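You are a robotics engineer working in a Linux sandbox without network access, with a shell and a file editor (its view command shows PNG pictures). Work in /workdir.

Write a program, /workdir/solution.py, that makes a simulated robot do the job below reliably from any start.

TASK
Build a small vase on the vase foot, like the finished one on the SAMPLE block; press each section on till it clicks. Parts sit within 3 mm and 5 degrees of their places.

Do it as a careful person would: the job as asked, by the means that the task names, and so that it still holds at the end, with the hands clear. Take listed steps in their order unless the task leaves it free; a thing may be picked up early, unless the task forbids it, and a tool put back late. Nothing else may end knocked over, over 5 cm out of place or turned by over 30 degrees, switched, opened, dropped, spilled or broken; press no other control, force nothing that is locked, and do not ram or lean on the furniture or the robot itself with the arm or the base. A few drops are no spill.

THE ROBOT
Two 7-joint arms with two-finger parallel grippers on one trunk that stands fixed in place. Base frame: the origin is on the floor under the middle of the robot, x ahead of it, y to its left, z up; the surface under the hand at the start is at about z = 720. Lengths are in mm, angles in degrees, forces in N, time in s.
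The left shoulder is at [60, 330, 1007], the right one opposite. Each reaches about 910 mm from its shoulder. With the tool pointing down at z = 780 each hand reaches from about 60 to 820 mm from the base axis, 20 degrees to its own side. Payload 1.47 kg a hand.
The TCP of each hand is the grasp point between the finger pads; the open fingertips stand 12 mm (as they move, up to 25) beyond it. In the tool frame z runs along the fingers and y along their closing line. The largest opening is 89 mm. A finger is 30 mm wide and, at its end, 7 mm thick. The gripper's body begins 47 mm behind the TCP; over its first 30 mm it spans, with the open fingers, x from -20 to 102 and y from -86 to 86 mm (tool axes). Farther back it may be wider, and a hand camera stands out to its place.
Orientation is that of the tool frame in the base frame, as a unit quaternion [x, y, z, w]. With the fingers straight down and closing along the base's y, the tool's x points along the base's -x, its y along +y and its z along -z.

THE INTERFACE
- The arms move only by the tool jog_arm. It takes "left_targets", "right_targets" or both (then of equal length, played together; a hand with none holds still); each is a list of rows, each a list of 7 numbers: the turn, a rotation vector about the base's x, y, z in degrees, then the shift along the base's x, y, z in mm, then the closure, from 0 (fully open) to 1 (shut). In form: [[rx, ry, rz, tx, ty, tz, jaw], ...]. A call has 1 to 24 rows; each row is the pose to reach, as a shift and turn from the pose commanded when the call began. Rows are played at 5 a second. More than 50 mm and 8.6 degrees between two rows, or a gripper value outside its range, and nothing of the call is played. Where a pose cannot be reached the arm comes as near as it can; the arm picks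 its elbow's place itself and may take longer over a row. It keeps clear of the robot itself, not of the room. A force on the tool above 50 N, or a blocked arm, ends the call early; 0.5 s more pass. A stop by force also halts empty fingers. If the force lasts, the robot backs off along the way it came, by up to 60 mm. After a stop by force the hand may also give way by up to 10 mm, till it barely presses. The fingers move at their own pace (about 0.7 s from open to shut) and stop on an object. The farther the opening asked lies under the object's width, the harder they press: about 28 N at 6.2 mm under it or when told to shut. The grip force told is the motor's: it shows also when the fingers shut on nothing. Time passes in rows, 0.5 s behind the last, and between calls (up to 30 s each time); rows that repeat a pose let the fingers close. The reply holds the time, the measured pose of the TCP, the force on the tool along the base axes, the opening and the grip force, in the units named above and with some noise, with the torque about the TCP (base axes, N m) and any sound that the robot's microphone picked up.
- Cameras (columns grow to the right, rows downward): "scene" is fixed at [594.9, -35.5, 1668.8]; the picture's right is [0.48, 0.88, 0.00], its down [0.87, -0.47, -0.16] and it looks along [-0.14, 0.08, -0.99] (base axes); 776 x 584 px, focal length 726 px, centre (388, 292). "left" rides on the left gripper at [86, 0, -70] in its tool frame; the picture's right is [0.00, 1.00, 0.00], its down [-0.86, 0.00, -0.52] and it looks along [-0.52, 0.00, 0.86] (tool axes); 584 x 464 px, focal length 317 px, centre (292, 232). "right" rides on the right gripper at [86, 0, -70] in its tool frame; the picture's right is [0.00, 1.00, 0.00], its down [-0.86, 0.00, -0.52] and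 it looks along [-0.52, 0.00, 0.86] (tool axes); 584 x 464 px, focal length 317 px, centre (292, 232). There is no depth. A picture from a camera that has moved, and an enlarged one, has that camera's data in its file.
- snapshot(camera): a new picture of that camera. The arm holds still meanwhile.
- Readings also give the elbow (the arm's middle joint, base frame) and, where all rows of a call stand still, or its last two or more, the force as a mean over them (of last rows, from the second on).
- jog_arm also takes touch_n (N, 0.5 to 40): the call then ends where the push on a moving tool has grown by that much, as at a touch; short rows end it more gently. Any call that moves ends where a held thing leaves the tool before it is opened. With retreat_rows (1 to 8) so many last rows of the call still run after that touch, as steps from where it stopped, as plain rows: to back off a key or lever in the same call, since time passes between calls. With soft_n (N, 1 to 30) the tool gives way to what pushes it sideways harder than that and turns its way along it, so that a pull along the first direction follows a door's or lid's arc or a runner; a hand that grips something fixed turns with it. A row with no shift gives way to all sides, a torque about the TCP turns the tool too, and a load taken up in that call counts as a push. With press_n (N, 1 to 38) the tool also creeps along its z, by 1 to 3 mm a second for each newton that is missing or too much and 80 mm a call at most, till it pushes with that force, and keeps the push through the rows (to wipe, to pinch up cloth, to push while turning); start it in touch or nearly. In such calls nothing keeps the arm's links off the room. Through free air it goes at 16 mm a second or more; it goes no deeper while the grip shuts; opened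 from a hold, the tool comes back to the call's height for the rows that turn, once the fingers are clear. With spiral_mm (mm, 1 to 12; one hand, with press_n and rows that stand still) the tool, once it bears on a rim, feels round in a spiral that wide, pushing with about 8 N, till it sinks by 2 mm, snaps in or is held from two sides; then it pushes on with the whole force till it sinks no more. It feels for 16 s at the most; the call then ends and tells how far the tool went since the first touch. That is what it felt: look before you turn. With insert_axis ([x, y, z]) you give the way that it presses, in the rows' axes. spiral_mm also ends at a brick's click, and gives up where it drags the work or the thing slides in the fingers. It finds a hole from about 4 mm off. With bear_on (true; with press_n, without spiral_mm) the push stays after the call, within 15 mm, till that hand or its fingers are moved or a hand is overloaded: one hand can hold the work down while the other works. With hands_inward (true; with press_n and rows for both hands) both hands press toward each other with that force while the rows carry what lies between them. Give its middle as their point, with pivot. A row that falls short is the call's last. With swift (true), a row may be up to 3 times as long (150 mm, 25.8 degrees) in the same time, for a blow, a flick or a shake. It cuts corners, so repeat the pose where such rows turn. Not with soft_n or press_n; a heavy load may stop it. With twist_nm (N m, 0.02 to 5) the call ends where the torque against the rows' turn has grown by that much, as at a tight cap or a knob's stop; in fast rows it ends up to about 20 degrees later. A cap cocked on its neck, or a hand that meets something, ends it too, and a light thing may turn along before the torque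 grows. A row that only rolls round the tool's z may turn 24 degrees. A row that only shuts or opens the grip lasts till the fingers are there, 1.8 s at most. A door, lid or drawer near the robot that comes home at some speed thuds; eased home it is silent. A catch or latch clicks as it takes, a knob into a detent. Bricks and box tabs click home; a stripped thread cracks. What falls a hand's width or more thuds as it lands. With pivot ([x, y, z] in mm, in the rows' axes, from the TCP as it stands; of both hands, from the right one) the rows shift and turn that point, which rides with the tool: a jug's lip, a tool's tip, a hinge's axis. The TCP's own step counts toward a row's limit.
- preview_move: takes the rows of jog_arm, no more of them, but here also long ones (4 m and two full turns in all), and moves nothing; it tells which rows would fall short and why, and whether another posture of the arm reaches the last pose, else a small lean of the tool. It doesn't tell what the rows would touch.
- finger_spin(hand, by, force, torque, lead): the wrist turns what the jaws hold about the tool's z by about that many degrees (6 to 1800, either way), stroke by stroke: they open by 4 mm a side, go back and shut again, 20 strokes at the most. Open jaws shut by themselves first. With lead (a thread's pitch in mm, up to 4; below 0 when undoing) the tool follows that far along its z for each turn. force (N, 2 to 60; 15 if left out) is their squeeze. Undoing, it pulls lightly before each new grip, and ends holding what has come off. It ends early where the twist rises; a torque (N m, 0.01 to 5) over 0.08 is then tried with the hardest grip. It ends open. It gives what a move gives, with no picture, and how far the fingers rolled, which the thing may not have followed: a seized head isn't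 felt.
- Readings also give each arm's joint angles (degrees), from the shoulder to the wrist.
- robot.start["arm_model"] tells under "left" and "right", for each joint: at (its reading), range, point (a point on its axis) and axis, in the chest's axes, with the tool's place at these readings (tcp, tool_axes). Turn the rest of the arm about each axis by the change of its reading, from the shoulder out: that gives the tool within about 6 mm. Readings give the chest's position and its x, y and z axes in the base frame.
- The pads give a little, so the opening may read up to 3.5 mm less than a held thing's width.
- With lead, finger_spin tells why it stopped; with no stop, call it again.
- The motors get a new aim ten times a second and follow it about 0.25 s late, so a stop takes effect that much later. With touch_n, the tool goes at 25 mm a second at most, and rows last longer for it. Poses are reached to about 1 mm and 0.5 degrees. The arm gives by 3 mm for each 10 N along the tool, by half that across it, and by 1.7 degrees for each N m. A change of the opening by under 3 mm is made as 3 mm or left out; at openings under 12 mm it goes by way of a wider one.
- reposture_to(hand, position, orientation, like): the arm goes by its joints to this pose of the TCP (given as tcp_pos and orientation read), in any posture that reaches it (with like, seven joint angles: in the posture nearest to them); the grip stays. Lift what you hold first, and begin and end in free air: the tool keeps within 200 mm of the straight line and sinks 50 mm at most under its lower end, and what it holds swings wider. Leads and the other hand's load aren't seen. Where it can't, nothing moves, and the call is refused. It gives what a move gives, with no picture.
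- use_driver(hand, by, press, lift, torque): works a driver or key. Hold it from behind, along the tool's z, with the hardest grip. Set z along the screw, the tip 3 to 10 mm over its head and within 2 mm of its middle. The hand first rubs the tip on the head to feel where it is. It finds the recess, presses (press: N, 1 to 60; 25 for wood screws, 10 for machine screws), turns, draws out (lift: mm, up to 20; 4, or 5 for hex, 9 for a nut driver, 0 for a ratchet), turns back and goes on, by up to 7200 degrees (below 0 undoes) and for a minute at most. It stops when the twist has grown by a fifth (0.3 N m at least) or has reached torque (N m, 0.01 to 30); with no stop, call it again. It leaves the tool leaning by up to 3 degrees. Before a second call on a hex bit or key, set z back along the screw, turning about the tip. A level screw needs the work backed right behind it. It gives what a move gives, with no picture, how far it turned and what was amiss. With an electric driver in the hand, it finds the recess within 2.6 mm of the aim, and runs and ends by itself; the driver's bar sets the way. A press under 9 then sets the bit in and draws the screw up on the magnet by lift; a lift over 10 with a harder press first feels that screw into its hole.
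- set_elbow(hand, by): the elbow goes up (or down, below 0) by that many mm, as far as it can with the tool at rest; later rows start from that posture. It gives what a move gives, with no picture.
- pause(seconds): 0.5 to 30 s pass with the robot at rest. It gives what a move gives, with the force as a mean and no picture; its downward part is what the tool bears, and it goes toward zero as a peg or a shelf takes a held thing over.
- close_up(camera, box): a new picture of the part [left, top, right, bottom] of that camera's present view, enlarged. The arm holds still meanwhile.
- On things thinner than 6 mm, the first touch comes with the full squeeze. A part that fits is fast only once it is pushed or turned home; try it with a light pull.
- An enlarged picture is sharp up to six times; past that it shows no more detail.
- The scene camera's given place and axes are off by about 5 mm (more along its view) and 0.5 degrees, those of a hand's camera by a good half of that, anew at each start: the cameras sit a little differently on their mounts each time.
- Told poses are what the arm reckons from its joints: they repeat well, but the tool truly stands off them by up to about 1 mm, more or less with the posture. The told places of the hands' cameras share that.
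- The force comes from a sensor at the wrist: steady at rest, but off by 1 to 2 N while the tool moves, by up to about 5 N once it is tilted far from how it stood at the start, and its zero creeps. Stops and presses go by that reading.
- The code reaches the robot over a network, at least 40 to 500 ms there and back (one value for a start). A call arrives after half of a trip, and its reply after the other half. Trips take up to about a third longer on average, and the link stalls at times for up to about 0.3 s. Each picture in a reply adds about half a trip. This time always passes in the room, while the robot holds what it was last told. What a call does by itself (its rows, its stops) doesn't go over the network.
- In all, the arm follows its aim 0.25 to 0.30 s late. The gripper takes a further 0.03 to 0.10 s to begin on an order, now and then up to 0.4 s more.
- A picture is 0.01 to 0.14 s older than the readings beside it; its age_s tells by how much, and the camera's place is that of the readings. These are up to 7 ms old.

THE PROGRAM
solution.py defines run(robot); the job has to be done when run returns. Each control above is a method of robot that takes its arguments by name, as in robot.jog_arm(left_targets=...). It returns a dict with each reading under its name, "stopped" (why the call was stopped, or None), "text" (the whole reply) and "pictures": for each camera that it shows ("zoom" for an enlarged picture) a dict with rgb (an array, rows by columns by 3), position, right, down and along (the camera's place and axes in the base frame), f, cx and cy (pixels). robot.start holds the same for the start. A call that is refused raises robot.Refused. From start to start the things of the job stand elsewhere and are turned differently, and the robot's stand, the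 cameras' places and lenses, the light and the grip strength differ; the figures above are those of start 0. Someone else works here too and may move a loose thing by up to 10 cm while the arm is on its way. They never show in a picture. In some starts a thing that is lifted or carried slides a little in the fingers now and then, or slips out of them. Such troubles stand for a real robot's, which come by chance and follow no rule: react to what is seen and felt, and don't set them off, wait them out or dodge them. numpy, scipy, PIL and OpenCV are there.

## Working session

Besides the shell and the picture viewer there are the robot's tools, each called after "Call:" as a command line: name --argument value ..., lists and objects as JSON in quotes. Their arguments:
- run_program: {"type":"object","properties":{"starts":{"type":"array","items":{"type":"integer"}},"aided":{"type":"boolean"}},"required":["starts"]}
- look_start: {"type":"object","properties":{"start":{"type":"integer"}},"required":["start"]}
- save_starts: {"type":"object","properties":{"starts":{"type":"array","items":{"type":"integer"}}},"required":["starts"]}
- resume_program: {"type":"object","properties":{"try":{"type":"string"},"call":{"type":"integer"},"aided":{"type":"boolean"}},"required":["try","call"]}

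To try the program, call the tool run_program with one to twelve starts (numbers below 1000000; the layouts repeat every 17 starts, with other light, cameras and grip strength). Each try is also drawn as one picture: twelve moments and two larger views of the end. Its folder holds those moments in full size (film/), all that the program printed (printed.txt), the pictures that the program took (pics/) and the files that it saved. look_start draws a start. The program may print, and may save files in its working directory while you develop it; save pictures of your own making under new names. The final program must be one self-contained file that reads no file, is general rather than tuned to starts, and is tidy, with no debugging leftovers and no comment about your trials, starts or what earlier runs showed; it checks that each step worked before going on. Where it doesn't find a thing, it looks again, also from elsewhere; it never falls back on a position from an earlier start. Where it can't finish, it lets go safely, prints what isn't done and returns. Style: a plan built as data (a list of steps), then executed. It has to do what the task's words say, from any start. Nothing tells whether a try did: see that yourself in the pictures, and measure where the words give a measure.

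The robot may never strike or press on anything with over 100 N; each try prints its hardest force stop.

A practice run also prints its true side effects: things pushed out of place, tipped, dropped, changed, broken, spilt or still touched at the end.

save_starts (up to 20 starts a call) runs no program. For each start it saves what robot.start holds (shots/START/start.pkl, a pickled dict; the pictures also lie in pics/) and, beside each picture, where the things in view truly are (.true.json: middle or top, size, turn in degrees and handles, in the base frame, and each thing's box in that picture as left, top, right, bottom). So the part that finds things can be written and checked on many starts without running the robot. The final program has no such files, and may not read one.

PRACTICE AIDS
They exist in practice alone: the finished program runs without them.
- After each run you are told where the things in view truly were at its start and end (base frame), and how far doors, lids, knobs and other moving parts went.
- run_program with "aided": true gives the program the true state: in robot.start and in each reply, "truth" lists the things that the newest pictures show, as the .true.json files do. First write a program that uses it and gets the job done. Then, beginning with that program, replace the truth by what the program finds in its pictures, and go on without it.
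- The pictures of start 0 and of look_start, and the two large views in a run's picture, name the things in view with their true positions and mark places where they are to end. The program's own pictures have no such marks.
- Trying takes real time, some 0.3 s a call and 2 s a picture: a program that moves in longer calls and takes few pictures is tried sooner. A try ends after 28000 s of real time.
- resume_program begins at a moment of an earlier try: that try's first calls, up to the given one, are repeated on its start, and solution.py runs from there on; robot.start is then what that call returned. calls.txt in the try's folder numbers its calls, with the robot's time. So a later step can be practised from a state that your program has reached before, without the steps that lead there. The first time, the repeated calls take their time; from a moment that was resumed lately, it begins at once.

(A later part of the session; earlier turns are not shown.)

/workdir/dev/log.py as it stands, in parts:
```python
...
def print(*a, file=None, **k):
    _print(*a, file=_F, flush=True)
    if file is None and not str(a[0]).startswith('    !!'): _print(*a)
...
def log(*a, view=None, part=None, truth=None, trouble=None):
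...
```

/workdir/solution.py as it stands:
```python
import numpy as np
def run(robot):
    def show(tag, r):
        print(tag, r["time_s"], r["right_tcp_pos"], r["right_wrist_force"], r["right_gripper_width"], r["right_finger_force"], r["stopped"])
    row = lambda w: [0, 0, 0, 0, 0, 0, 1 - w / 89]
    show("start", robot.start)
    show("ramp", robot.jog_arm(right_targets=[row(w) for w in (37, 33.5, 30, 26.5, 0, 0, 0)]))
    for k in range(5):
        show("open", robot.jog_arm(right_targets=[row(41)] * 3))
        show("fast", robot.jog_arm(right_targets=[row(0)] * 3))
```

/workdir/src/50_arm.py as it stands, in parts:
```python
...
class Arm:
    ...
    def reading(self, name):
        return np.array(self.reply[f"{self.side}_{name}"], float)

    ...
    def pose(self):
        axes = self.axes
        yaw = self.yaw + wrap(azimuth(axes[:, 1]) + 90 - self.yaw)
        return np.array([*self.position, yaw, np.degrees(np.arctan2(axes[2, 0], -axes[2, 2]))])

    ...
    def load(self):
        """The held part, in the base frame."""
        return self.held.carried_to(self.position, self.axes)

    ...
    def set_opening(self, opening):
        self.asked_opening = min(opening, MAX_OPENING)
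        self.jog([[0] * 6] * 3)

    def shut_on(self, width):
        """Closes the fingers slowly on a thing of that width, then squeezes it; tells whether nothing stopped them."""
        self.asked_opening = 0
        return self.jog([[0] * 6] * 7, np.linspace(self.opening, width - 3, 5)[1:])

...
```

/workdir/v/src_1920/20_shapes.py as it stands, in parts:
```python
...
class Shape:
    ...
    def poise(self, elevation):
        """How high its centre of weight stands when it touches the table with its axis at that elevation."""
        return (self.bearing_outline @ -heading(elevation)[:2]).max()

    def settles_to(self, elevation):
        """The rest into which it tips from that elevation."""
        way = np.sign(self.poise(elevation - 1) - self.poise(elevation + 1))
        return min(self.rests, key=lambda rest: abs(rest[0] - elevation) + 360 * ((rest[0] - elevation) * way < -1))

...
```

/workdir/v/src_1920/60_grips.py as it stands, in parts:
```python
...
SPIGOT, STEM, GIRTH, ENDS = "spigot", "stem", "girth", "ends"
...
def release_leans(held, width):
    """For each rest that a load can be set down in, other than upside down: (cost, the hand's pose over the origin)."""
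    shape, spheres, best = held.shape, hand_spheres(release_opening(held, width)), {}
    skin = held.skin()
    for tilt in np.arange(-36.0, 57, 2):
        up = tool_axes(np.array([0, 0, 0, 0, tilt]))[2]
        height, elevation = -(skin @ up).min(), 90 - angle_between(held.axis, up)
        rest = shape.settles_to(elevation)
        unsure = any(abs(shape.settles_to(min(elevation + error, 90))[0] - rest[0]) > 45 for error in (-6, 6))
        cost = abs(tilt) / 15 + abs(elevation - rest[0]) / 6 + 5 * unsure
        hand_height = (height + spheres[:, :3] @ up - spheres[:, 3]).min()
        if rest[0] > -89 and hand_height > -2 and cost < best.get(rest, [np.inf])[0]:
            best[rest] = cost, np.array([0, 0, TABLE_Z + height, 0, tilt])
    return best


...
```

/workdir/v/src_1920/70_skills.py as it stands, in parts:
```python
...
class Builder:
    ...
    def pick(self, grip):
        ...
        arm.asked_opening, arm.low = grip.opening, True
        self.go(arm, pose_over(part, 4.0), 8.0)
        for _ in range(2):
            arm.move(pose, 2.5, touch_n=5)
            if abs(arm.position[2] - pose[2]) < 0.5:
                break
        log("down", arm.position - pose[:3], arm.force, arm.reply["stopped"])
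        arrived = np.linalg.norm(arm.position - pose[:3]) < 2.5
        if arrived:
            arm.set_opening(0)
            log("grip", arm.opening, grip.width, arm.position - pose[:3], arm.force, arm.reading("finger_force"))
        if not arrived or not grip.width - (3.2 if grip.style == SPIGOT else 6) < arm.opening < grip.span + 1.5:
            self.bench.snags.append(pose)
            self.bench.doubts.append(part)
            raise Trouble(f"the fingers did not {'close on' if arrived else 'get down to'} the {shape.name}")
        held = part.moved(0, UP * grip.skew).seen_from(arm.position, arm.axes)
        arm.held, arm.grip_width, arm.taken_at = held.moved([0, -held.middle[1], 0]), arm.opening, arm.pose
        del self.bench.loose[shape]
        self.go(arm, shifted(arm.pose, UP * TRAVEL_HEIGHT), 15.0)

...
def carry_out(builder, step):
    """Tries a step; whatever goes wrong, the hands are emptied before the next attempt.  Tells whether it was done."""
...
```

View /workdir/m145.jpg

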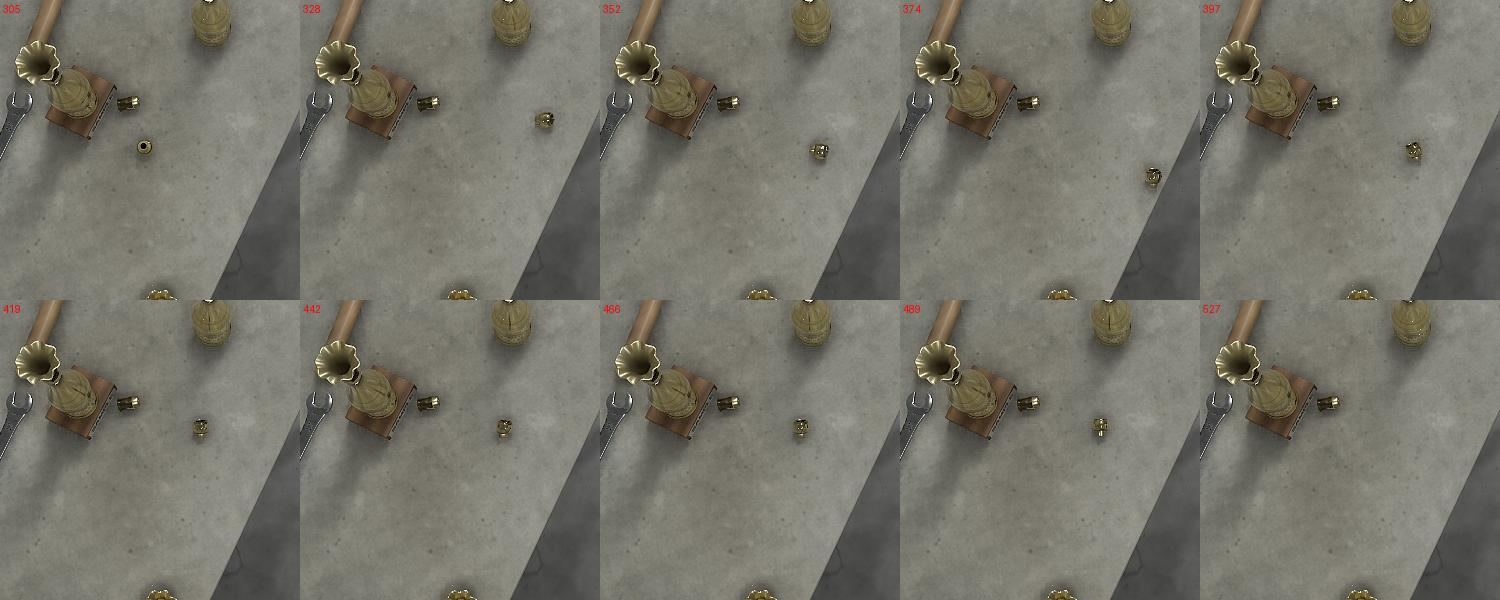

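```bash
cd /workdir && python3 - <<'E'
import glob
exec(''.join(open(p).read() for p in sorted(glob.glob('src/*.py'))))
for s in SECTIONS:
    print(s.name, [(round(a,1),round(b,1)) for a,b in s.rests])
for s in (BEAD,COLLAR,THROAT):
    print(s.name,[(e, round(s.settles_to(e)[0]), round(s.poise(e),2)) for e in range(-60,61,5)])
E
grep -h "neck bead" runs/03[0-9]_start*/log.txt runs/02[4-9]_start*/log.txt 2>/dev/null | grep -E "loose|found|survey|seen" | head -20; python3 - <<'E'
import json,glob
from PIL import Image, ImageDraw
fs=[f for f in sorted(glob.glob('/workdir/runs/042_start145/pics/*_zoom.png')) if 397<int(f[-12:-9])<510]
ims=[]
for f in fs:
    j=json.load(open(f.replace('.png','.json')))
    if j['position'][2]>1400: continue
    im=Image.open(f).convert('RGB').resize((250,200)); ImageDraw.Draw(im).text((3,3),f[-12:-9],fill='red'); ims.append(im)
M=Image.new('RGB',(1500,200*((len(ims)+5)//6)))
for k,im in enumerate(ims): M.paste(im,(k%6*250,k//6*200))
M.save('/workdir/m145.jpg')
E
```

```text
vase foot [(np.float64(90.0), np.float64(16.9)), (np.float64(-25.3), np.float64(21.0)), (np.float64(-90.0), np.float64(16.9))]
lower belly cup [(np.float64(90.0), np.float64(15.5)), (np.float64(21.8), np.float64(23.0)), (np.float64(-22.2), np.float64(28.5)), (np.float64(-32.6), np.float64(28.8)), (np.float64(-90.0), np.float64(15.5))]
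belly ring [(np.float64(90.0), np.float64(15.8)), (np.float64(0.4), np.float64(29.4)), (np.float64(-3.9), np.float64(29.3)), (np.float64(-90.0), np.float64(15.8))]
shoulder ring [(np.float64(90.0), np.float64(15.9)), (np.float64(-19.8), np.float64(22.0)), (np.float64(-38.6), np.float64(21.0)), (np.float64(-90.0), np.float64(15.9))]
neck cone [(np.float64(90.0), np.float64(20.3)), (np.float64(-14.8), np.float64(14.6)), (np.float64(-90.0), np.float64(20.3))]
neck collar [(np.float64(90.0), np.float64(12.8)), (np.float64(-6.8), np.float64(10.3)), (np.float64(-90.0), np.float64(12.8))]
neck bead [(np.float64(90.0), np.float64(12.9)), (np.float64(18.1), np.float64(13.3)), (np.float64(-10.2), np.float64(11.7)), (np.float64(-24.4), np.float64(11.0)), (np.float64(-90.0), np.float64(12.9))]
throat tube [(np.float64(90.0), np.float64(15.3)), (np.float64(4.3), np.float64(10.2)), (np.float64(-90.0), np.float64(15.3))]
fluted mouth [(np.float64(90.0), np.float64(13.5)), (np.float64(27.8), np.float64(15.8)), (np.float64(-90.0), np.float64(13.5))]
neck bead [(-60, -24, np.float64(15.84)), (-55, -24, np.float64(15.59)), (-50, -24, np.float64(15.22)), (-45, -24, np.float64(14.73)), (-40, -24, np.float64(14.13)), (-35, -24, np.float64(13.42)), (-30, -24, np.float64(12.68)), (-25, -24, np.float64(11.9)), (-20, -24, np.float64(11.94)), (-15, -24, np.float64(12.02)), (-10, -10, np.float64(12.02)), (-5, -10, np.float64(12.36)), (0, -10, np.float64(12.6)), (5, -10, np.float64(12.75)), (10, -10, np.float64(12.79)), (15, 18, np.float64(12.75)), (20, 18, np.float64(12.9)), (25, 18, np.float64(13.45)), (30, 18, np.float64(13.91)), (35, 18, np.float64(14.25)), (40, 18, np.float64(14.49)), (45, 18, np.float64(14.62)), (50, 90, np.float64(14.63)), (55, 90, np.float64(14.54)), (60, 90, np.float64(14.33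))]
neck collar [(-60, -7, np.float64(15.88)), (-55, -7, np.float64(15.67)), (-50, -7, np.float64(15.34)), (-45, -7, np.float64(14.89)), (-40, -7, np.float64(14.33)), (-35, -7, np.float64(13.66)), (-30, -7, np.float64(12.96)), (-25, -7, np.float64(12.21)), (-20, -7, np.float64(11.5)), (-15, -7, np.float64(11.21)), (-10, -7, np.float64(10.83)), (-5, -7, np.float64(10.93)), (0, -7, np.float64(11.93)), (5, -7, np.float64(12.84)), (10, -7, np.float64(13.65)), (15, -7, np.float64(14.35)), (20, -7, np.float64(14.95)), (25, -7, np.float64(15.43)), (30, -7, np.float64(15.8)), (35, -7, np.float64(16.04)), (40, -7, np.float64(16.16)), (45, 90, np.float64(16.16)), (50, 90, np.float64(16.04)), (55, 90, np.float64(15.8)), (60, 90, np.float64(15.43))]
throat tube [(-60, 4, np.float64(17.13)), (-55, 4, np.float64(16.95)), (-50, 4, np.float64(16.63)), (-45, 4, np.float64(16.19)), (-40, 4, np.float64(15.62)), (-35, 4, np.float64(14.93)), (-30, 4, np.float64(14.2)), (-25, 4, np.float64(13.43)), (-20, 4, np.float64(12.73)), (-15, 4, np.float64(12.38)), (-10, 4, np.float64(11.95)), (-5, 4, np.float64(11.42)), (0, 4, np.float64(10.8)), (5, 4, np.float64(10.38)), (10, 4, np.float64(11.59)), (15, 4, np.float64(12.7)), (20, 4, np.float64(13.72)), (25, 4, np.float64(14.63)), (30, 4, np.float64(15.44)), (35, 4, np.float64(16.12)), (40, 4, np.float64(16.68)), (45, 4, np.float64(17.12)), (50, 4, np.float64(17.42)), (55, 4, np.float64(17.6)), (60, 90, np.float64(17.64))]
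[16s c14]    found neck bead 1.32 0.0
[16s c14] survey [] {'fluted mouth': (([433., 558., 734.]), 0), 'neck cone': (([245., 420., 740.]), 0), 'shoulder ring': (([291., 187., 736.]), 0), 'neck bead': (([360., 484., 733.]), 0), 'lower belly cup': (([283., 110., 736.]), 0), 'belly ring': (([360., 354., 736.]), 0), 'throat tube': (([236.,  37., 730.]), 86), 'neck collar': (([443., 232., 733.]), 0)} [405.83  29.8  720.  ]
[80s c45]    found neck bead 1.31 0.0
[80s c45] survey [] {'fluted mouth': (([439., 564., 734.]), 0), 'neck cone': (([251., 426., 740.]), 0), 'shoulder ring': (([297., 193., 736.]), 0), 'neck bead': (([366., 490., 733.]), 0), 'lower belly cup': (([290., 116., 736.]), 0), 'belly ring': (([366., 360., 736.]), 0), 'throat tube': (([243.,  43., 730.]), 86), 'neck collar': (([450., 238., 733.]), 0)} [411.9   35.72 720.  ]
[146s c81]    found neck bead 1.32 0.0
[146s c81] survey [] {'fluted mouth': (([439., 564., 734.]), 0), 'neck cone': (([251., 426., 740.]), 0), 'shoulder ring': (([297., 193., 736.]), 0), 'neck bead': (([366., 491., 733.]), 0), 'belly ring': (([366., 360., 736.]), 0), 'throat tube': (([242.,  43., 730.]), 86), 'neck collar': (([449., 238., 733.]), 0)} [411.72  36.22 720.  ]
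[211s c115]    found neck bead 1.31 0.0
[211s c115] survey [] {'fluted mouth': (([439., 563., 734.]), 0), 'neck cone': (([251., 425., 740.]), 0), 'shoulder ring': (([296., 193., 736.]), 0), 'neck bead': (([366., 490., 733.]), 0), 'throat tube': (([242.,  43., 730.]), 86), 'neck collar': (([449., 238., 733.]), 0)} [411.98  36.77 720.  ]
[276s c150]    found neck bead 1.31 0.0
[276s c150] survey [] {'fluted mouth': (([439., 563., 734.]), 0), 'neck cone': (([251., 425., 740.]), 0), 'neck bead': (([366., 490., 733.]), 0), 'throat tube': (([242.,  43., 730.]), 86), 'neck collar': (([449., 238., 733.]), 0)} [412.31  37.33 720.  ]
[338s c183]    found neck bead 1.31 0.0
[338s c183] survey [] {'fluted mouth': (([439., 563., 734.]), 0), 'neck bead': (([366., 490., 733.]), 0), 'throat tube': (([242.,  43., 730.]), 86), 'neck collar': (([449., 238., 733.]), 0)} [412.38  37.71 720.  ]
[400s c216]    found neck bead 1.31 0.0
[400s c216] survey [] {'fluted mouth': (([439., 563., 734.]), 0), 'neck bead': (([366., 490., 733.]), 0), 'throat tube': (([242.,  43., 730.]), 86)} [412.67  37.89 720.  ]
[454s c243]    found neck bead 1.3 0.0
[454s c243] survey [] {'fluted mouth': (([439., 563., 734.]), 0), 'neck bead': (([366., 490., 733.]), 0), 'throat tube': (([242.,  43., 730.]), 86)} [412.52  37.89 720.  ]
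[489s c263]    found neck bead 1.3 0.0
[489s c263] survey [] {'fluted mouth': (([439., 563., 734.]), 0), 'throat tube': (([242.,  43., 730.]), 86), 'neck bead': (([341., 410., 733.]), 0)} [412.49  37.87 720.  ]
[15s c16]    found neck bead 1.27 0.0
[15s c16] survey [] {'fluted mouth': (([451., 567., 734.]), 0), 'shoulder ring': (([306., 195., 736.]), 0), 'lower belly cup': (([299., 117., 736.]), 0), 'neck cone': (([262., 428., 740.]), 0), 'belly ring': (([377., 362., 736.]), 0), 'neck bead': (([378., 493., 733.]), 0), 'neck collar': (([460., 240., 733.]), 0), 'throat tube': (([251.,  45., 730.]), 86)} [421.25  36.26 720.  ]
```

View /workdir/m145.jpg

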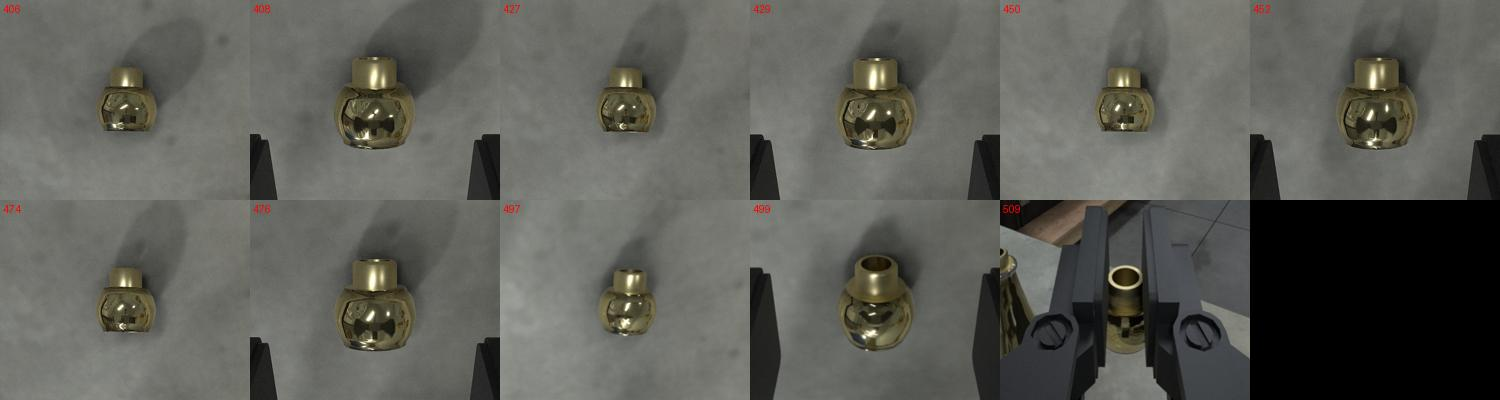

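```bash
cd /workdir && python3 - <<'E'
p='src/60_grips.py'; s=open(p).read()
old='''        unsure = any(abs(shape.settles_to(min(elevation + error, 90))[0] - rest[0]) > 45 for error in (-6, 6))
'''
new='''        unsure = any(abs(shape.settles_to(min(start + error, 90))[0] - rest[0]) > 12
                     for start in (elevation, rest[0]) for error in (-6, 6))
'''
assert old in s; open(p,'w').write(s.replace(old,new))
p='src/70_skills.py'; s=open(p).read()
old='''        if arrived:
            arm.set_opening(0)
            log("grip", arm.opening, grip.width, arm.position - pose[:3], arm.force, arm.reading("finger_force"))
        if not arrived or not grip.width - (3.2 if grip.style == SPIGOT else 6) < arm.opening < grip.span + 1.5:
'''
new='''        shut = arrived and arm.shut_on(grip.width)
        log("grip", arm.opening, grip.width, arm.position - pose[:3], arm.force, arm.reading("finger_force"))
        if not shut or not grip.width - (3.2 if grip.style == SPIGOT else 6) < arm.opening < grip.span + 1.5:
'''
assert old in s; open(p,'w').write(s.replace(old,new))
import glob
exec(''.join(open(p).read() for p in sorted(glob.glob('src/*.py'))))
for s in SECTIONS[1:]:
    print(s.name, [(round(r[0]), any(abs(s.settles_to(min(r[0]+e,90))[0]-r[0])>12 for e in (-6,6))) for r in s.rests])
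E
cat dev/x12.py; cat dev/x7.py; grep -v '^\s*log(' src/35_survey.py | sed -n 135,200p
```

```text
lower belly cup [(90, False), (22, False), (-22, False), (-33, True), (-90, False)]
belly ring [(90, False), (0, False), (-4, False), (-90, False)]
shoulder ring [(90, False), (-20, True), (-39, False), (-90, False)]
neck cone [(90, False), (-15, False), (-90, False)]
neck collar [(90, False), (-7, False), (-90, False)]
neck bead [(90, False), (18, False), (-10, True), (-24, False), (-90, False)]
throat tube [(90, False), (4, False), (-90, False)]
fluted mouth [(90, False), (28, False), (-90, False)]

def _run(robot):
    robot.start = dict(robot.start, pictures={c: robot.snapshot(camera=c)['pictures'][c] for c in ('scene', 'left', 'right')})
    b = Builder(robot); b.bench.built = 8
    for a in b.arms.values(): a.yaw = 79 * SIDES[a.side]; a.parked = True
    slide_on = Builder.slide_on; n = [0]
    LEANS = [24, -20, 14]
    def forced(b, arm):
        n[0] += 1; bench = b.bench
        if n[0] > len(LEANS): return slide_on(b, arm)
        yaw = best_yaw(arm.side, arm.held, arm.opening, bench.stack.at(bench.stack.shape.seat), bench.obstacles())[1]
        def pose_over(stack, rise=12.0): return holding_poses(arm.held, stack.top + UP * rise, [yaw])[0]
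        stack = b.approach(arm, bench.stack, pose_over)
        true = arm.held; lean = LEANS[n[0] - 1]
        arm.held = true.moved(0, [0, lean, 0]); arm.held = Part(MOUTH, true.base, arm.held.axis)
        b.go(arm, pose_over(stack, 6), 8.0)
        arm.free_force = arm.force
        for touch in (3.5, 6):
            touched = not arm.nudge(-UP * 12, 0.6, touch_n=touch)
            held = arm.held
            log('INJECT', touch, 'depth', stack.top[2] - arm.load.base[2], touched, arm.force - arm.free_force, arm.opening)
            with suppress(Trouble): b.check_load(arm)
            log('INJECT seen', stack.top - arm.load.base, arm.load.lean, truth='fluted mouth')
            arm.held = held
            break
    Builder.slide_on = forced
    for step in PLAN[-2:] + [WITHDRAW]:
        log('RESULT', carry_out(b, step))

_run0 = _run
def _run(robot):
    rng = np.random.default_rng(int(abs(robot.start['left_tcp_pos'][0] * 1000 + robot.start['pictures']['scene']['position'][0] * 10)))
    due = {s: int(rng.integers(3, 19)) for s in SECTIONS[1:] if rng.random() < 0.5}
    jog = Arm.jog
    def slipping(arm, rows, **options):
        shape = arm.held and arm.held.shape
        if shape not in due or options or not arm.grips: return jog(arm, rows, **options)
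        rows = np.array(rows, float)
        if due[shape] + 3 >= len(rows):
            due[shape] = max(due[shape] - len(rows), 1); return jog(arm, rows)
        k = due.pop(shape); wide = 1 - (arm.opening + 9) / MAX_OPENING
        t = [[*map(float, r), 1.0 if i < k else wide] for i, r in enumerate(rows[:k + 2])]
        arm.parked = False
        rep = arm.robot.jog_arm(**{f'{arm.side}_targets': t})
        rep = arm.robot.jog_arm(**{f'{arm.side}_targets': [[0] * 6 + [1.0]] * 4})
        rep['stopped'] = 'INJECTED slip'; arm.take(rep, arm.aim)
        log('INJECT', shape.name, arm.load.base)
        return False
    Arm.jog = slipping
    survey = Bench.survey
    def told(bench, wanted):
        out = survey(bench, wanted)
        if wanted and bench.doubted(wanted) and wanted.name in _T:
            t = _T[wanted.name]; p = bench.loose.get(wanted)
            log('CHECK', wanted.name, 'true', t['centre'], t['tilt'], 'seen', p and (p.middle.round(), round(p.lean)))
            if t['centre'][2] < 600: raise KeyError('FLOOR')
        return out
    Bench.survey = told
    try: _run0(robot)
    except KeyError as e:
        if 'FLOOR' not in str(e): raise
        print('Not done: on the floor')
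        return weights @ errors / weights.sum(-1, keepdims=True)

    def note(self, part):
        """Takes in a hand camera's measure of a loose section or of the vase."""
        old = self.loose.get(part.shape) or self.stack
        error = (part.middle - old.middle) * [1, 1, 0]
        if np.linalg.norm(error) < (8 if self.errors else 25) and is_resting(old):
            self.errors.append((old.middle, self.scene_error(old.middle) + error))
        if part.shape in self.loose:
            self.loose[part.shape] = part
        else:
            self.stack = self.stack.moved(error)

    def doubt(self, part):
        self.doubts.append(part)
        self.loose.pop(part.shape, None)

    def doubted(self, shape):
        return [part for part in self.doubts if part.shape is shape]

    def is_on(self, shape):
        return shape in SECTIONS[:self.built]

    def seems_on(self, shape):
        """Whether a section that counts as loose seems to lie on the vase."""
        return shape in self.loose and bool(self.stack) and apart(self.loose[shape].middle, self.stack.base) < 25

    def count_as_on(self, shape, on=True):
        """Makes a section the uppermost of the vase, or else the next one to go on it."""
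        self.loose.pop(shape, None)
        self.built = SECTIONS.index(shape) + on
        self.stack = Part(vase(self.built), self.stack.base)

    def corrected(self, part, sign=1):
        """A part from the scene camera where it truly is, or with sign -1 the other way round."""
        return part and part.moved(sign * self.scene_error(part.middle))

    def survey(self, wanted):
        """Takes in all that the scene camera shows; what it does not show is taken to be where it was.

        Gives the shapes that were not seen, of the vase and the section `wanted`.
        """
        view = self.scene.overview()
        sample = find_sample(view) or self.corrected(self.sample, -1)
        expected = self.corrected(self.stack, -1)
        stack = expected and still_there(self.scene, expected, sample)
        tall = [part for part in (sample, stack) if part]
        patches = [patch.look(self.scene, tall) for patch in brass_patches(view, tall)]
        found = recognise(patches, SECTIONS[self.built:] + [vase(self.built)] * (not stack), self.doubts,
                          [self.corrected(part, -1) for part in self.loose.values()])
        stack = found.pop(vase(self.built), stack)
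        if wanted and (wanted not in found or not is_upright(found[wanted]) or self.doubted(wanted)):
            if wanted not in found and expected:
                patches.append(Patch((stack or expected).top + UP * 10, 30, 0).look(self.scene, []))
            candidate = found.pop(wanted, None)
            known = [*found.values(), sample, stack or expected]
            found[wanted] = self.search(wanted, candidate, patches, known, CLEAR_ENOUGH)
        self.sample, self.stack = self.corrected(sample), self.corrected(stack) or self.stack
        self.loose.update({shape: self.corrected(part) for shape, part in found.items() if part})
        self.places += [part.middle for part in (*self.loose.values(), self.stack, self.sample)
                        if part and all(apart(part.middle, place) > 20 for place in self.places)]
        clutter = find_clutter(view)
        self.first_clutter = clutter if self.first_clutter is None else self.first_clutter
        clutter = np.vstack([self.first_clutter, clutter])
        self.clutter = distance_map(clutter + self.scene_error(clutter))
        return [vase(self.built)] * (not stack) + [shape for shape, part in found.items() if not part]
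```

```bash
cd /workdir && cat > dev/x13.py <<'E'

def _run(robot):
    robot.start = dict(robot.start, pictures={c: robot.snapshot(camera=c)['pictures'][c] for c in ('scene', 'left', 'right')})
    b = Builder(robot); b.bench.built = 6
    for a in b.arms.values(): a.yaw = 79 * SIDES[a.side]; a.parked = True
    for step in PLAN[-6:] + [WITHDRAW]:
        log('RESULT', carry_out(b, step))
E
cat src/*.py dev/log.py dev/x13.py > solution.py; sed -n 375,381p runs/042_start145/calls.txt
```

```text
375 809.5 s jog_arm
376 811.6 s jog_arm
377 814.4 s jog_arm
378 817.6 s reposture_to
379 817.9 s snapshot
380 819.1 s close_up
381 820.0 s close_up
```

Call:
resume_program --try "042_start145" --call 379

```text
start 145: the program ran to its end; ended at 2344 s after 524 calls; force stops 0; side effects: bud throat on the floor; picture: runs/048_start145/film.png
truly, at the start (base frame, mm): vase foot middle [560.0, -169.0, 737.0], turned 64.0 degrees; lower belly cup middle [635.0, -223.0, 736.0], turned -128.0 degrees; belly ring middle [667.0, 65.0, 736.0], turned 99.0 degrees; shoulder ring middle [433.0, -228.0, 736.0], turned -126.0 degrees; neck cone middle [811.0, 123.0, 740.0], turned -115.0 degrees; neck collar middle [562.0, -35.0, 733.0], turned -37.0 degrees; neck bead middle [716.0, -25.0, 733.0], turned -144.0 degrees; throat tube middle [719.0, -97.0, 730.0], turned -10.0 degrees; fluted mouth middle [765.0, 201.0, 734.0], turned 27.0 degrees; small sample vase middle [785.0, -120.0, 857.0], turned -135.0 degrees
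truly, at the end (base frame, mm): vase foot middle [561.0, -169.0, 737.0], turned 65.0 degrees; lower belly cup middle [562.0, -169.0, 761.0], turned -119.0 degrees; belly ring middle [562.0, -169.0, 785.0], turned 92.0 degrees; shoulder ring middle [562.0, -169.0, 809.0], turned -122.0 degrees; neck cone middle [562.0, -169.0, 837.0], turned -129.0 degrees; neck collar middle [562.0, -169.0, 862.0], turned -52.0 degrees; neck bead middle [562.0, -169.0, 880.0], turned 47.0 degrees; fluted mouth middle [562.0, -169.0, 899.0], turned -2.0 degrees
put on the neck bead: the left hand stopped short: stopped in row 10 (left hand): the held thing left the tool; the commanded pose is now the measured one
put on the throat tube: the right hand stopped short: stopped in row 5 (right hand): the held thing left the tool; the commanded pose is now the measured one
put on the throat tube: the right hand stopped short: stopped in row 9 (right hand): the held thing left the tool; the commanded pose is now the measured one
put on the throat tube: the left hand stopped short: out of reach
put on the throat tube: the left hand stopped short: out of reach
put on the throat tube: the left hand stopped short: out of reach
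put on the throat tube: the left hand stopped short: out of reach
put on the throat tube: the left hand stopped short: out of reach
put on the throat tube: the left hand stopped short: out of reach
press home the throat tube: the left hand stopped short: out of reach
press home the throat tube: the left hand stopped short: out of reach
press home the throat tube: the left hand stopped short: out of reach
press home the throat tube: the left hand stopped short: out of reach
press home the throat tube: the left hand stopped short: out of reach
press home the throat tube: the left hand stopped short: out of reach
press home the throat tube: the left hand stopped short: out of reach
press home the throat tube: the left hand stopped short: out of reach
press home the fluted mouth: the fluted mouth does not lie straight on the vase
press home the fluted mouth: the fluted mouth is not where it seemed to be
press home the fluted mouth: the fluted mouth is not where it seemed to be
press home the fluted mouth: the fluted mouth is not where it seemed to be
press home the fluted mouth: the fluted mouth is not where it seemed to be
press home the fluted mouth: the fluted mouth will not lie so that a hand can set it on the vase
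press home the fluted mouth: the fluted mouth will not lie so that a hand can set it on the vase
press home the fluted mouth: the fluted mouth will not lie so that a hand can set it on the vase
```

```bash
cd /workdir && cp v/final_c.py solution.py; grep -vE '  press|   found|    rival' runs/048_start145/log.txt | cut -c1-260 | head -120
```

```text
[0s c3] ===== put on the neck bead 0
[0s c9]    search neck bead [((0.58), ([581.,  -3., 731.]), 114), ((0.5), ([581.,  -3., 731.]), 114)]
[0s c9] survey [] {'fluted mouth': (([744., 198., 734.]), 0), 'throat tube': (([700., -98., 730.]), 86), 'neck bead': (([581.,  -3., 731.]), 114)} [ 544.11 -171.9   720.  ]
[0s c9] choose inf None 9.54 ('left', 'girth', ([582.45,  -2.38, 749.72,  16.5 ,  12.  ]), None, None)
[852s c12] elbow 1.05 [741. 198. 859. -11.  -0.] [10. 54.  1. 54. -1. 72.  1.]
[852s c13] sight fluted mouth [762.08 199.52 715.96] [18.13  1.79 -4.04] 0.58 [] cover 0.87 #1
[852s c13] head [762.06 199.53 715.9 ] 0.58
[856s c14] elbow 64.41 [705. 167. 803.  29.  28.] [ 40.  42. -25.  98. -13.  25.  62.]
[856s c15] sight fluted mouth [765.12 199.01 715.71] [ 1.72 -0.16 -4.29] 0.61 [] cover 0.87 #2
[856s c15] head [765.11 199.01 715.74] 0.61
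[860s c16] elbow 239.55 [712. 252. 812. -46.  50.] [-55.  67.  60. 108. -50.   7. -27.]
[863s c17] raised 101.95 [713. 252. 811. -46.  50.] [ -33.   44.   42.  106.   64.   12. -114.]
[863s c18] sight fluted mouth [764.37 199.57 714.53] [ 0.97  0.4  -5.47] 0.6 [] cover 0.87 #3
[863s c18] head [764.39 199.55 714.46] 0.6
[868s c19] elbow 249.06 [697. 169. 812.  24.  50.] [ 78.  69. -61. 108.  54.   8.  24.]
[871s c20] raised 123.02 [696. 170. 811.  25.  50.] [ 59.  47. -48. 108. -56.   8. 110.]
[871s c21] sight fluted mouth [766.28 199.67 715.5 ] [ 2.88  0.5  -4.5 ] 0.61 [] cover 0.87 #4
[871s c21] head [766.25 199.66 715.57] 0.61
[871s c21] mount [-1.55 -1.04 -2.71  0.02 -0.06 -0.15] [765.23 201.05 719.86] [0.47 0.12 0.33 0.09]
[878s c25]    stack 0.2
[878s c30]    search neck bead [((0.58), ([581.,  -3., 731.]), 114), ((0.5), ([581.,  -3., 731.]), 114)]
[878s c30] survey [] {'fluted mouth': (([765., 201., 734.]), 0), 'throat tube': (([721., -95., 730.]), 86), 'neck bead': (([602.,   1., 731.]), 114)} [ 565.39 -168.57  720.  ]
[878s c30] choose inf None 6.44 ('left', 'girth', ([603.73,   0.95, 749.72,  16.47,  12.  ]), None, None)
[878s c30] viewpoints neck bead 12.0 [-58. -17.  10.   0.   0.] 14.0 {12: 0.9}
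[919s c32] elbow 13.44 [546. -16. 797.  17.  12.] [ 44.  32.  -6. 105. -11.  36.  63.]
[919s c33] sight neck bead [611.99   3.71 734.2 ] [-1.72 -0.19 -2.12] 0.48 [0.21] cover 0.92 #5
[921s c34] elbow 15.52 [602.   2. 787.  17.  12.] [38. 39. -6. 94. -9. 39. 57.]
[921s c35] sight neck bead [611.93   4.01 734.08] [-0.24  0.22 -2.23] 0.46 [] cover 0.94 #6
[921s c35] both [589.53  -2.77 723.33] [-0.03  0.13 -0.01] [-0.87 -0.26 -0.42] 0.43 0.46 edges 226.28
[927s c37] down [ 0.26 -0.6   0.13] [-0.1 -0.8  0.1] None
[930s c38] grip 24.5 25.2 [ 0.06 -0.5  -0.17] [ 0.  -0.8  0.1] 26.5
[932s c39] set down [665.85  98.41 748.51  82.84 -30.  ]
[939s c40] elbow 5.99 [666.  98. 778.  83. -30.] [11. 47.  3. 83. 36. 53. 72.]
[946s c42] put [0.15 0.09 0.79] [ 0.2 -0.6  0.8] stopped in row 15 (left hand): the force on the tool changed by as much as was asked; the commanded pose now lies on the row's line, as far along as the tool got
[956s c48]    stack 0.79
[956s c52]    search neck bead [((0.59), ([644.,  82., 733.]), 72), ((0.52), ([644.,  82., 733.]), 72)]
[956s c52] survey [] {'fluted mouth': (([765., 201., 734.]), 0), 'throat tube': (([720., -95., 730.]), 86), 'neck bead': (([665.,  86., 733.]), 72)} [ 563.95 -168.6   720.  ]
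[956s c52] choose 2.82 ('left', ([661.85,  62.08, 753.72, -96.93,   0.  ])) -1.68 None
[956s c52] viewpoints neck bead 0.0 [ 7. 60. 13.  0.  0.] 0.0 {0: 1.6}
[986s c54] elbow 15.95 [669. 122. 797. -97.  -0.] [ 14.  45.   7.  80.  -6.  55. -75.]
[986s c55] sight neck bead [666.46  97.14 726.7 ] [ 0.28 -0.55 -2.57] 0.48 [0.13] cover 0.93 #7
[988s c56] elbow 16.84 [662.  61. 784. -97.   0.] [ 19.  50.   8.  74.  -7.  56. -69.]
[988s c57] sight neck bead [666.14  97.16 726.99] [-0.22  0.96 -2.27] 0.51 [] cover 0.95 #8
[988s c57] both [663.12  72.79 735.14] [-0.14  0.03  0.01] [-0.12 -0.94  0.32] 0.38 0.51 edges 311.98
[994s c60] down [ 0.2   0.04 -0.12] [ 0.1 -0.6  0.1] None
[996s c61] grip 12.4 13.6 [ 0.3  -0.06 -0.02] [ 0.3 -0.6 -0.1] 27.2
[998s c62] yaw -104.69 [ 567.63 -154.99  929.79 -104.69   71.67]
[998s c62] viewpoints neck collar 71.67 [ 28. 106.  40.   0.   0.] 0.0 {60: 8.9, 72: 5.5}
    !! c63 jog_arm thud stopped in row 10 (left hand): the held thing left the tool; the commanded pose is now the measured one
put on the neck bead: the left hand stopped short: stopped in row 10 (left hand): the held thing left the tool; the commanded pose is now the measured one
[1001s c63] ===== put on the neck bead 1
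[1001s c63] recover 0.0 [611.5 -22.7 913.4] [610.86 -24.53 868.67]
[1013s c70]    stack 0.77
[1013s c74]    search neck bead [((0.68), ([591., -88., 733.]), 0), ((0.6), ([591., -88., 733.]), 0)]
[1013s c74] survey [] {'fluted mouth': (([765., 201., 734.]), 0), 'throat tube': (([720., -96., 730.]), 86), 'neck bead': (([612., -85., 733.]), 0)} [ 564.05 -169.08  720.  ]
[1013s c74] choose 3.74 ('right', ([611.52, -85.39, 763.57,  23.92,   0.  ])) 1.24 None
[1044s c77] elbow 1.62 [ 562. -169.  987.   17.   -0.] [ 16.  10.   2. 101.  -0.  69.   1.]
[1044s c78] sight neck collar [ 563.75 -166.06  721.81] [-0.3   3.02  1.81] 0.37 [] cover 0.82 #9
[1044s c78] head [ 563.54 -166.09  851.18] 0.49
[1048s c79] elbow 1.47 [ 547. -114.  993.  -72.   -0.] [25. 11. -2. 99.  0. 70. 96.]
[1048s c80] sight neck collar [ 564.23 -170.11  721.13] [ 1.03 -3.91  1.13] 0.41 [] cover 0.7 #10
[1048s c80] head [ 564.25 -170.14  851.39] 0.54
[1051s c81] elbow 4.25 [ 564. -166.  916.  -72.    0.] [ 21.  14.  -4. 108.   1.  58.  89.]
[1051s c82] sight neck collar [ 564.24 -170.3   720.98] [ 1.04 -4.11  0.98] 0.36 [] cover 0.84 #11
[1051s c82] head [ 564.32 -170.48  851.02] 0.49
[1055s c83] elbow 0.53 [ 522. -149.  963.  -22.   28.] [ 28.  -5.   0. 131. -33.  40.  73.]
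[1055s c84] sight neck collar [ 564.42 -167.91  721.44] [ 1.22 -1.72  1.44] 0.45 [] cover 0.65 #12
[1055s c84] head [ 564.37 -167.87  851.94] 0.59
[1060s c85] elbow 34.29 [ 527. -222.  931.   58.   28.] [ 58.  -9. -51. 136.  27.  34. -72.]
[1060s c86] sight neck collar [ 561.28 -165.78  721.77] [-1.92  0.42  1.77] 0.43 [] cover 0.63 #13
[1060s c86] head [ 561.18 -165.87  852.14] 0.52
[1064s c87] elbow 62.62 [ 563. -167.  916.  108.    0.] [  61.   20.  -48.  107.   17.   60. -102.]
[1064s c88] sight neck collar [ 559.4  -167.2   721.24] [-3.8  -1.01  1.24] 0.38 [] cover 0.87 #14
[1064s c88] head [ 559.32 -167.05  851.25] 0.51
[1067s c89] elbow 53.63 [ 579. -218.  993.  108.   -0.] [  58.   16.  -53.   99.   13.   71. -105.]
[1067s c90] sight neck collar [ 559.11 -167.46  721.28] [-4.09 -1.27  1.28] 0.37 [] cover 0.72 #15
[1067s c90] head [ 559.08 -167.48  851.43] 0.49
[1073s c91] elbow 4.1 [ 493. -144.  940.  -17.   50.] [ 29. -10.   4. 144. -77.  36. 113.]
[1073s c92] sight neck collar [ 564.17 -167.55  723.04] [ 0.97 -1.36  3.04] 0.36 [] cover 0.77 #16
[1073s c92] head [ 563.84 -167.43  853.56] 0.47
[1073s c92] mount [ 1.82  1.53  0.97 -0.09  0.03  0.08] [ 561.86 -168.81  850.1 ] [0.27 0.38 0.36 0.18 0.54 0.41 0.35 0.89]
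[1081s c96]    stack 0.76
[1081s c100]    search neck bead [((0.68), ([591., -88., 733.]), 0), ((0.6), ([591., -88., 733.]), 0)]
[1081s c100] survey [] {'fluted mouth': (([765., 201., 734.]), 0), 'throat tube': (([719., -96., 730.]), 86), 'neck bead': (([611., -85., 733.]), 0)} [ 562.13 -168.84  720.  ]
[1081s c100] choose 2.25 ('right', ([610.59, -85.35, 763.57,  23.96,   0.  ])) -0.25 None
[1081s c100] viewpoints neck bead 0.0 [-33.  13.  40.   0.   0.] 0.0 {0: 2.5}
[1110s c102] elbow 4.41 [596. -54. 824.  24.  -0.] [26. 34.  2. 93. -2. 52.  4.]
[1110s c103] sight neck bead [610.55 -85.62 719.93] [-0.05 -0.26 -0.07] 0.58 [0.2] cover 0.88 #17
[1113s c104] elbow 0.66 [610. -86. 785.  24.   0.] [24. 38.  0. 95.  0. 47.  0.]
[1113s c105] sight neck bead [610.49 -85.75 720.08] [-0.11 -0.18  0.08] 0.58 [] cover 0.96 #18
[1113s c105] both [610.49 -85.75 745.82] [-0.04 -0.08  0.05] [0. 0. 1.] 0.54 0.58 edges 304.82
[1118s c108] down [ 0.51 -0.45 -0.34] [-1.2 -0.7  0.6] None
[1120s c109] grip 13.3 13.6 [ 0.51 -0.35 -0.24] [-1.1 -0.6  0.7] 25.0
[1122s c110] yaw 17.79 [ 562.42 -168.68  930.63   17.79   -0.18]
[1122s c110] viewpoints neck collar -0.18 [-31.  16.  40.   0.   0.] 0.0 {0: 1.8}
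[1125s c111] elbow 0.61 [ 531. -153.  971.   18.   -0.] [ 22.   6.  -1. 109.  -0.  65.   3.]
[1125s c112] load [ 0.36 -0.06 -0.27] [-0.   -0.01  0.  ] 0.42 [(0.51), (0.51)] 13.3 #19
[1125s c113] sight neck collar [ 561.91 -168.95  721.77] [-0.21 -0.11  1.77] 0.37 [] cover 0.78 #20
[1129s c114] elbow 1.72 [ 562. -169.  930.   18.    0.] [ 19.  13.  -2. 107.   1.  60.  -0.]
[1129s c115] load [-0.07  0.07  0.05] [ 0. -0.  0.] 0.48 [(0.48), (0.48)] 13.3 #21
[1129s c116] sight neck collar [ 561.97 -168.77  721.15] [0.43 0.43 1.15] 0.36 [] cover 0.79 #22
[1129s c116] both [ 561.94 -168.73  876.43] [ 0.14  0.2  -0.12] [-0.  0.  1.] 0.32 0.44 edges 260.22
[1132s c117] over [0.37 0.43 0.15] [-1.2 -0.4  0.4] [ 19.6  13.5  -1.8 107.5   0.2  59.2   0. ]
[1136s c118] entered 6.35 [ 0.67  0.53 -8.85] [-0.1  0.1  1. ] True None
[1136s c118] RESULT True
[1136s c118] ===== press home the neck bead 0
    !! c123 jog_arm snap None
[1146s c124] eased [-0.3 -0.4 -3. ] [ 0.5 -0.2  0.7]
[1150s c126] RESULT True
[1150s c126] ===== put on the throat tube 0
[1155s c130]    stack 0.75
[1155s c133]    search throat tube [((0.55), ([700., -98., 730.]), 86), ((0.47), ([700., -98., 730.]), 86)]
[1155s c133] survey [] {'fluted mouth': (([765., 201., 734.]), 0), 'throat tube': (([719., -95., 730.]), 86)} [ 561.93 -168.3   720.  ]
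[1155s c133] choose 27.33 ('right', ([694.28, -91.44, 747.12, 171.14,   0.  ])) 12.11 ('right', 'girth', ([703.16, -90.4 , 747.83, -23.86,  56.  ]), None, None)
[1155s c133] viewpoints throat tube 56.0 [-32.  14.  40.   0.   0.] 0.0 {56: 2.3}
[1177s c135] elbow 21.86 [671. -76. 823. -24.  56.] [ 40.  38. -10. 102. -84.  39. 128.]
[1177s c136] sight throat tube [734.32 -98.92 730.34] [ 0.36 -1.29  1.26] 0.48 [] cover 0.88 #23
[1180s c137] elbow 24.45 [704. -92. 782. -25.  56.] [ 37.  46. -11.  94. -85.  36. 129.]
[1180s c138] sight throat tube [734.21 -99.38 729.69] [-0.51 -0.3   0.62] 0.48 [] cover 0.87 #24
[1180s c138] both [704.01 -94.47 732.44] [-0.09 -0.33 -0.  ] [-0.99  0.16  0.06] 0.3 0.5 edges 276.8
```

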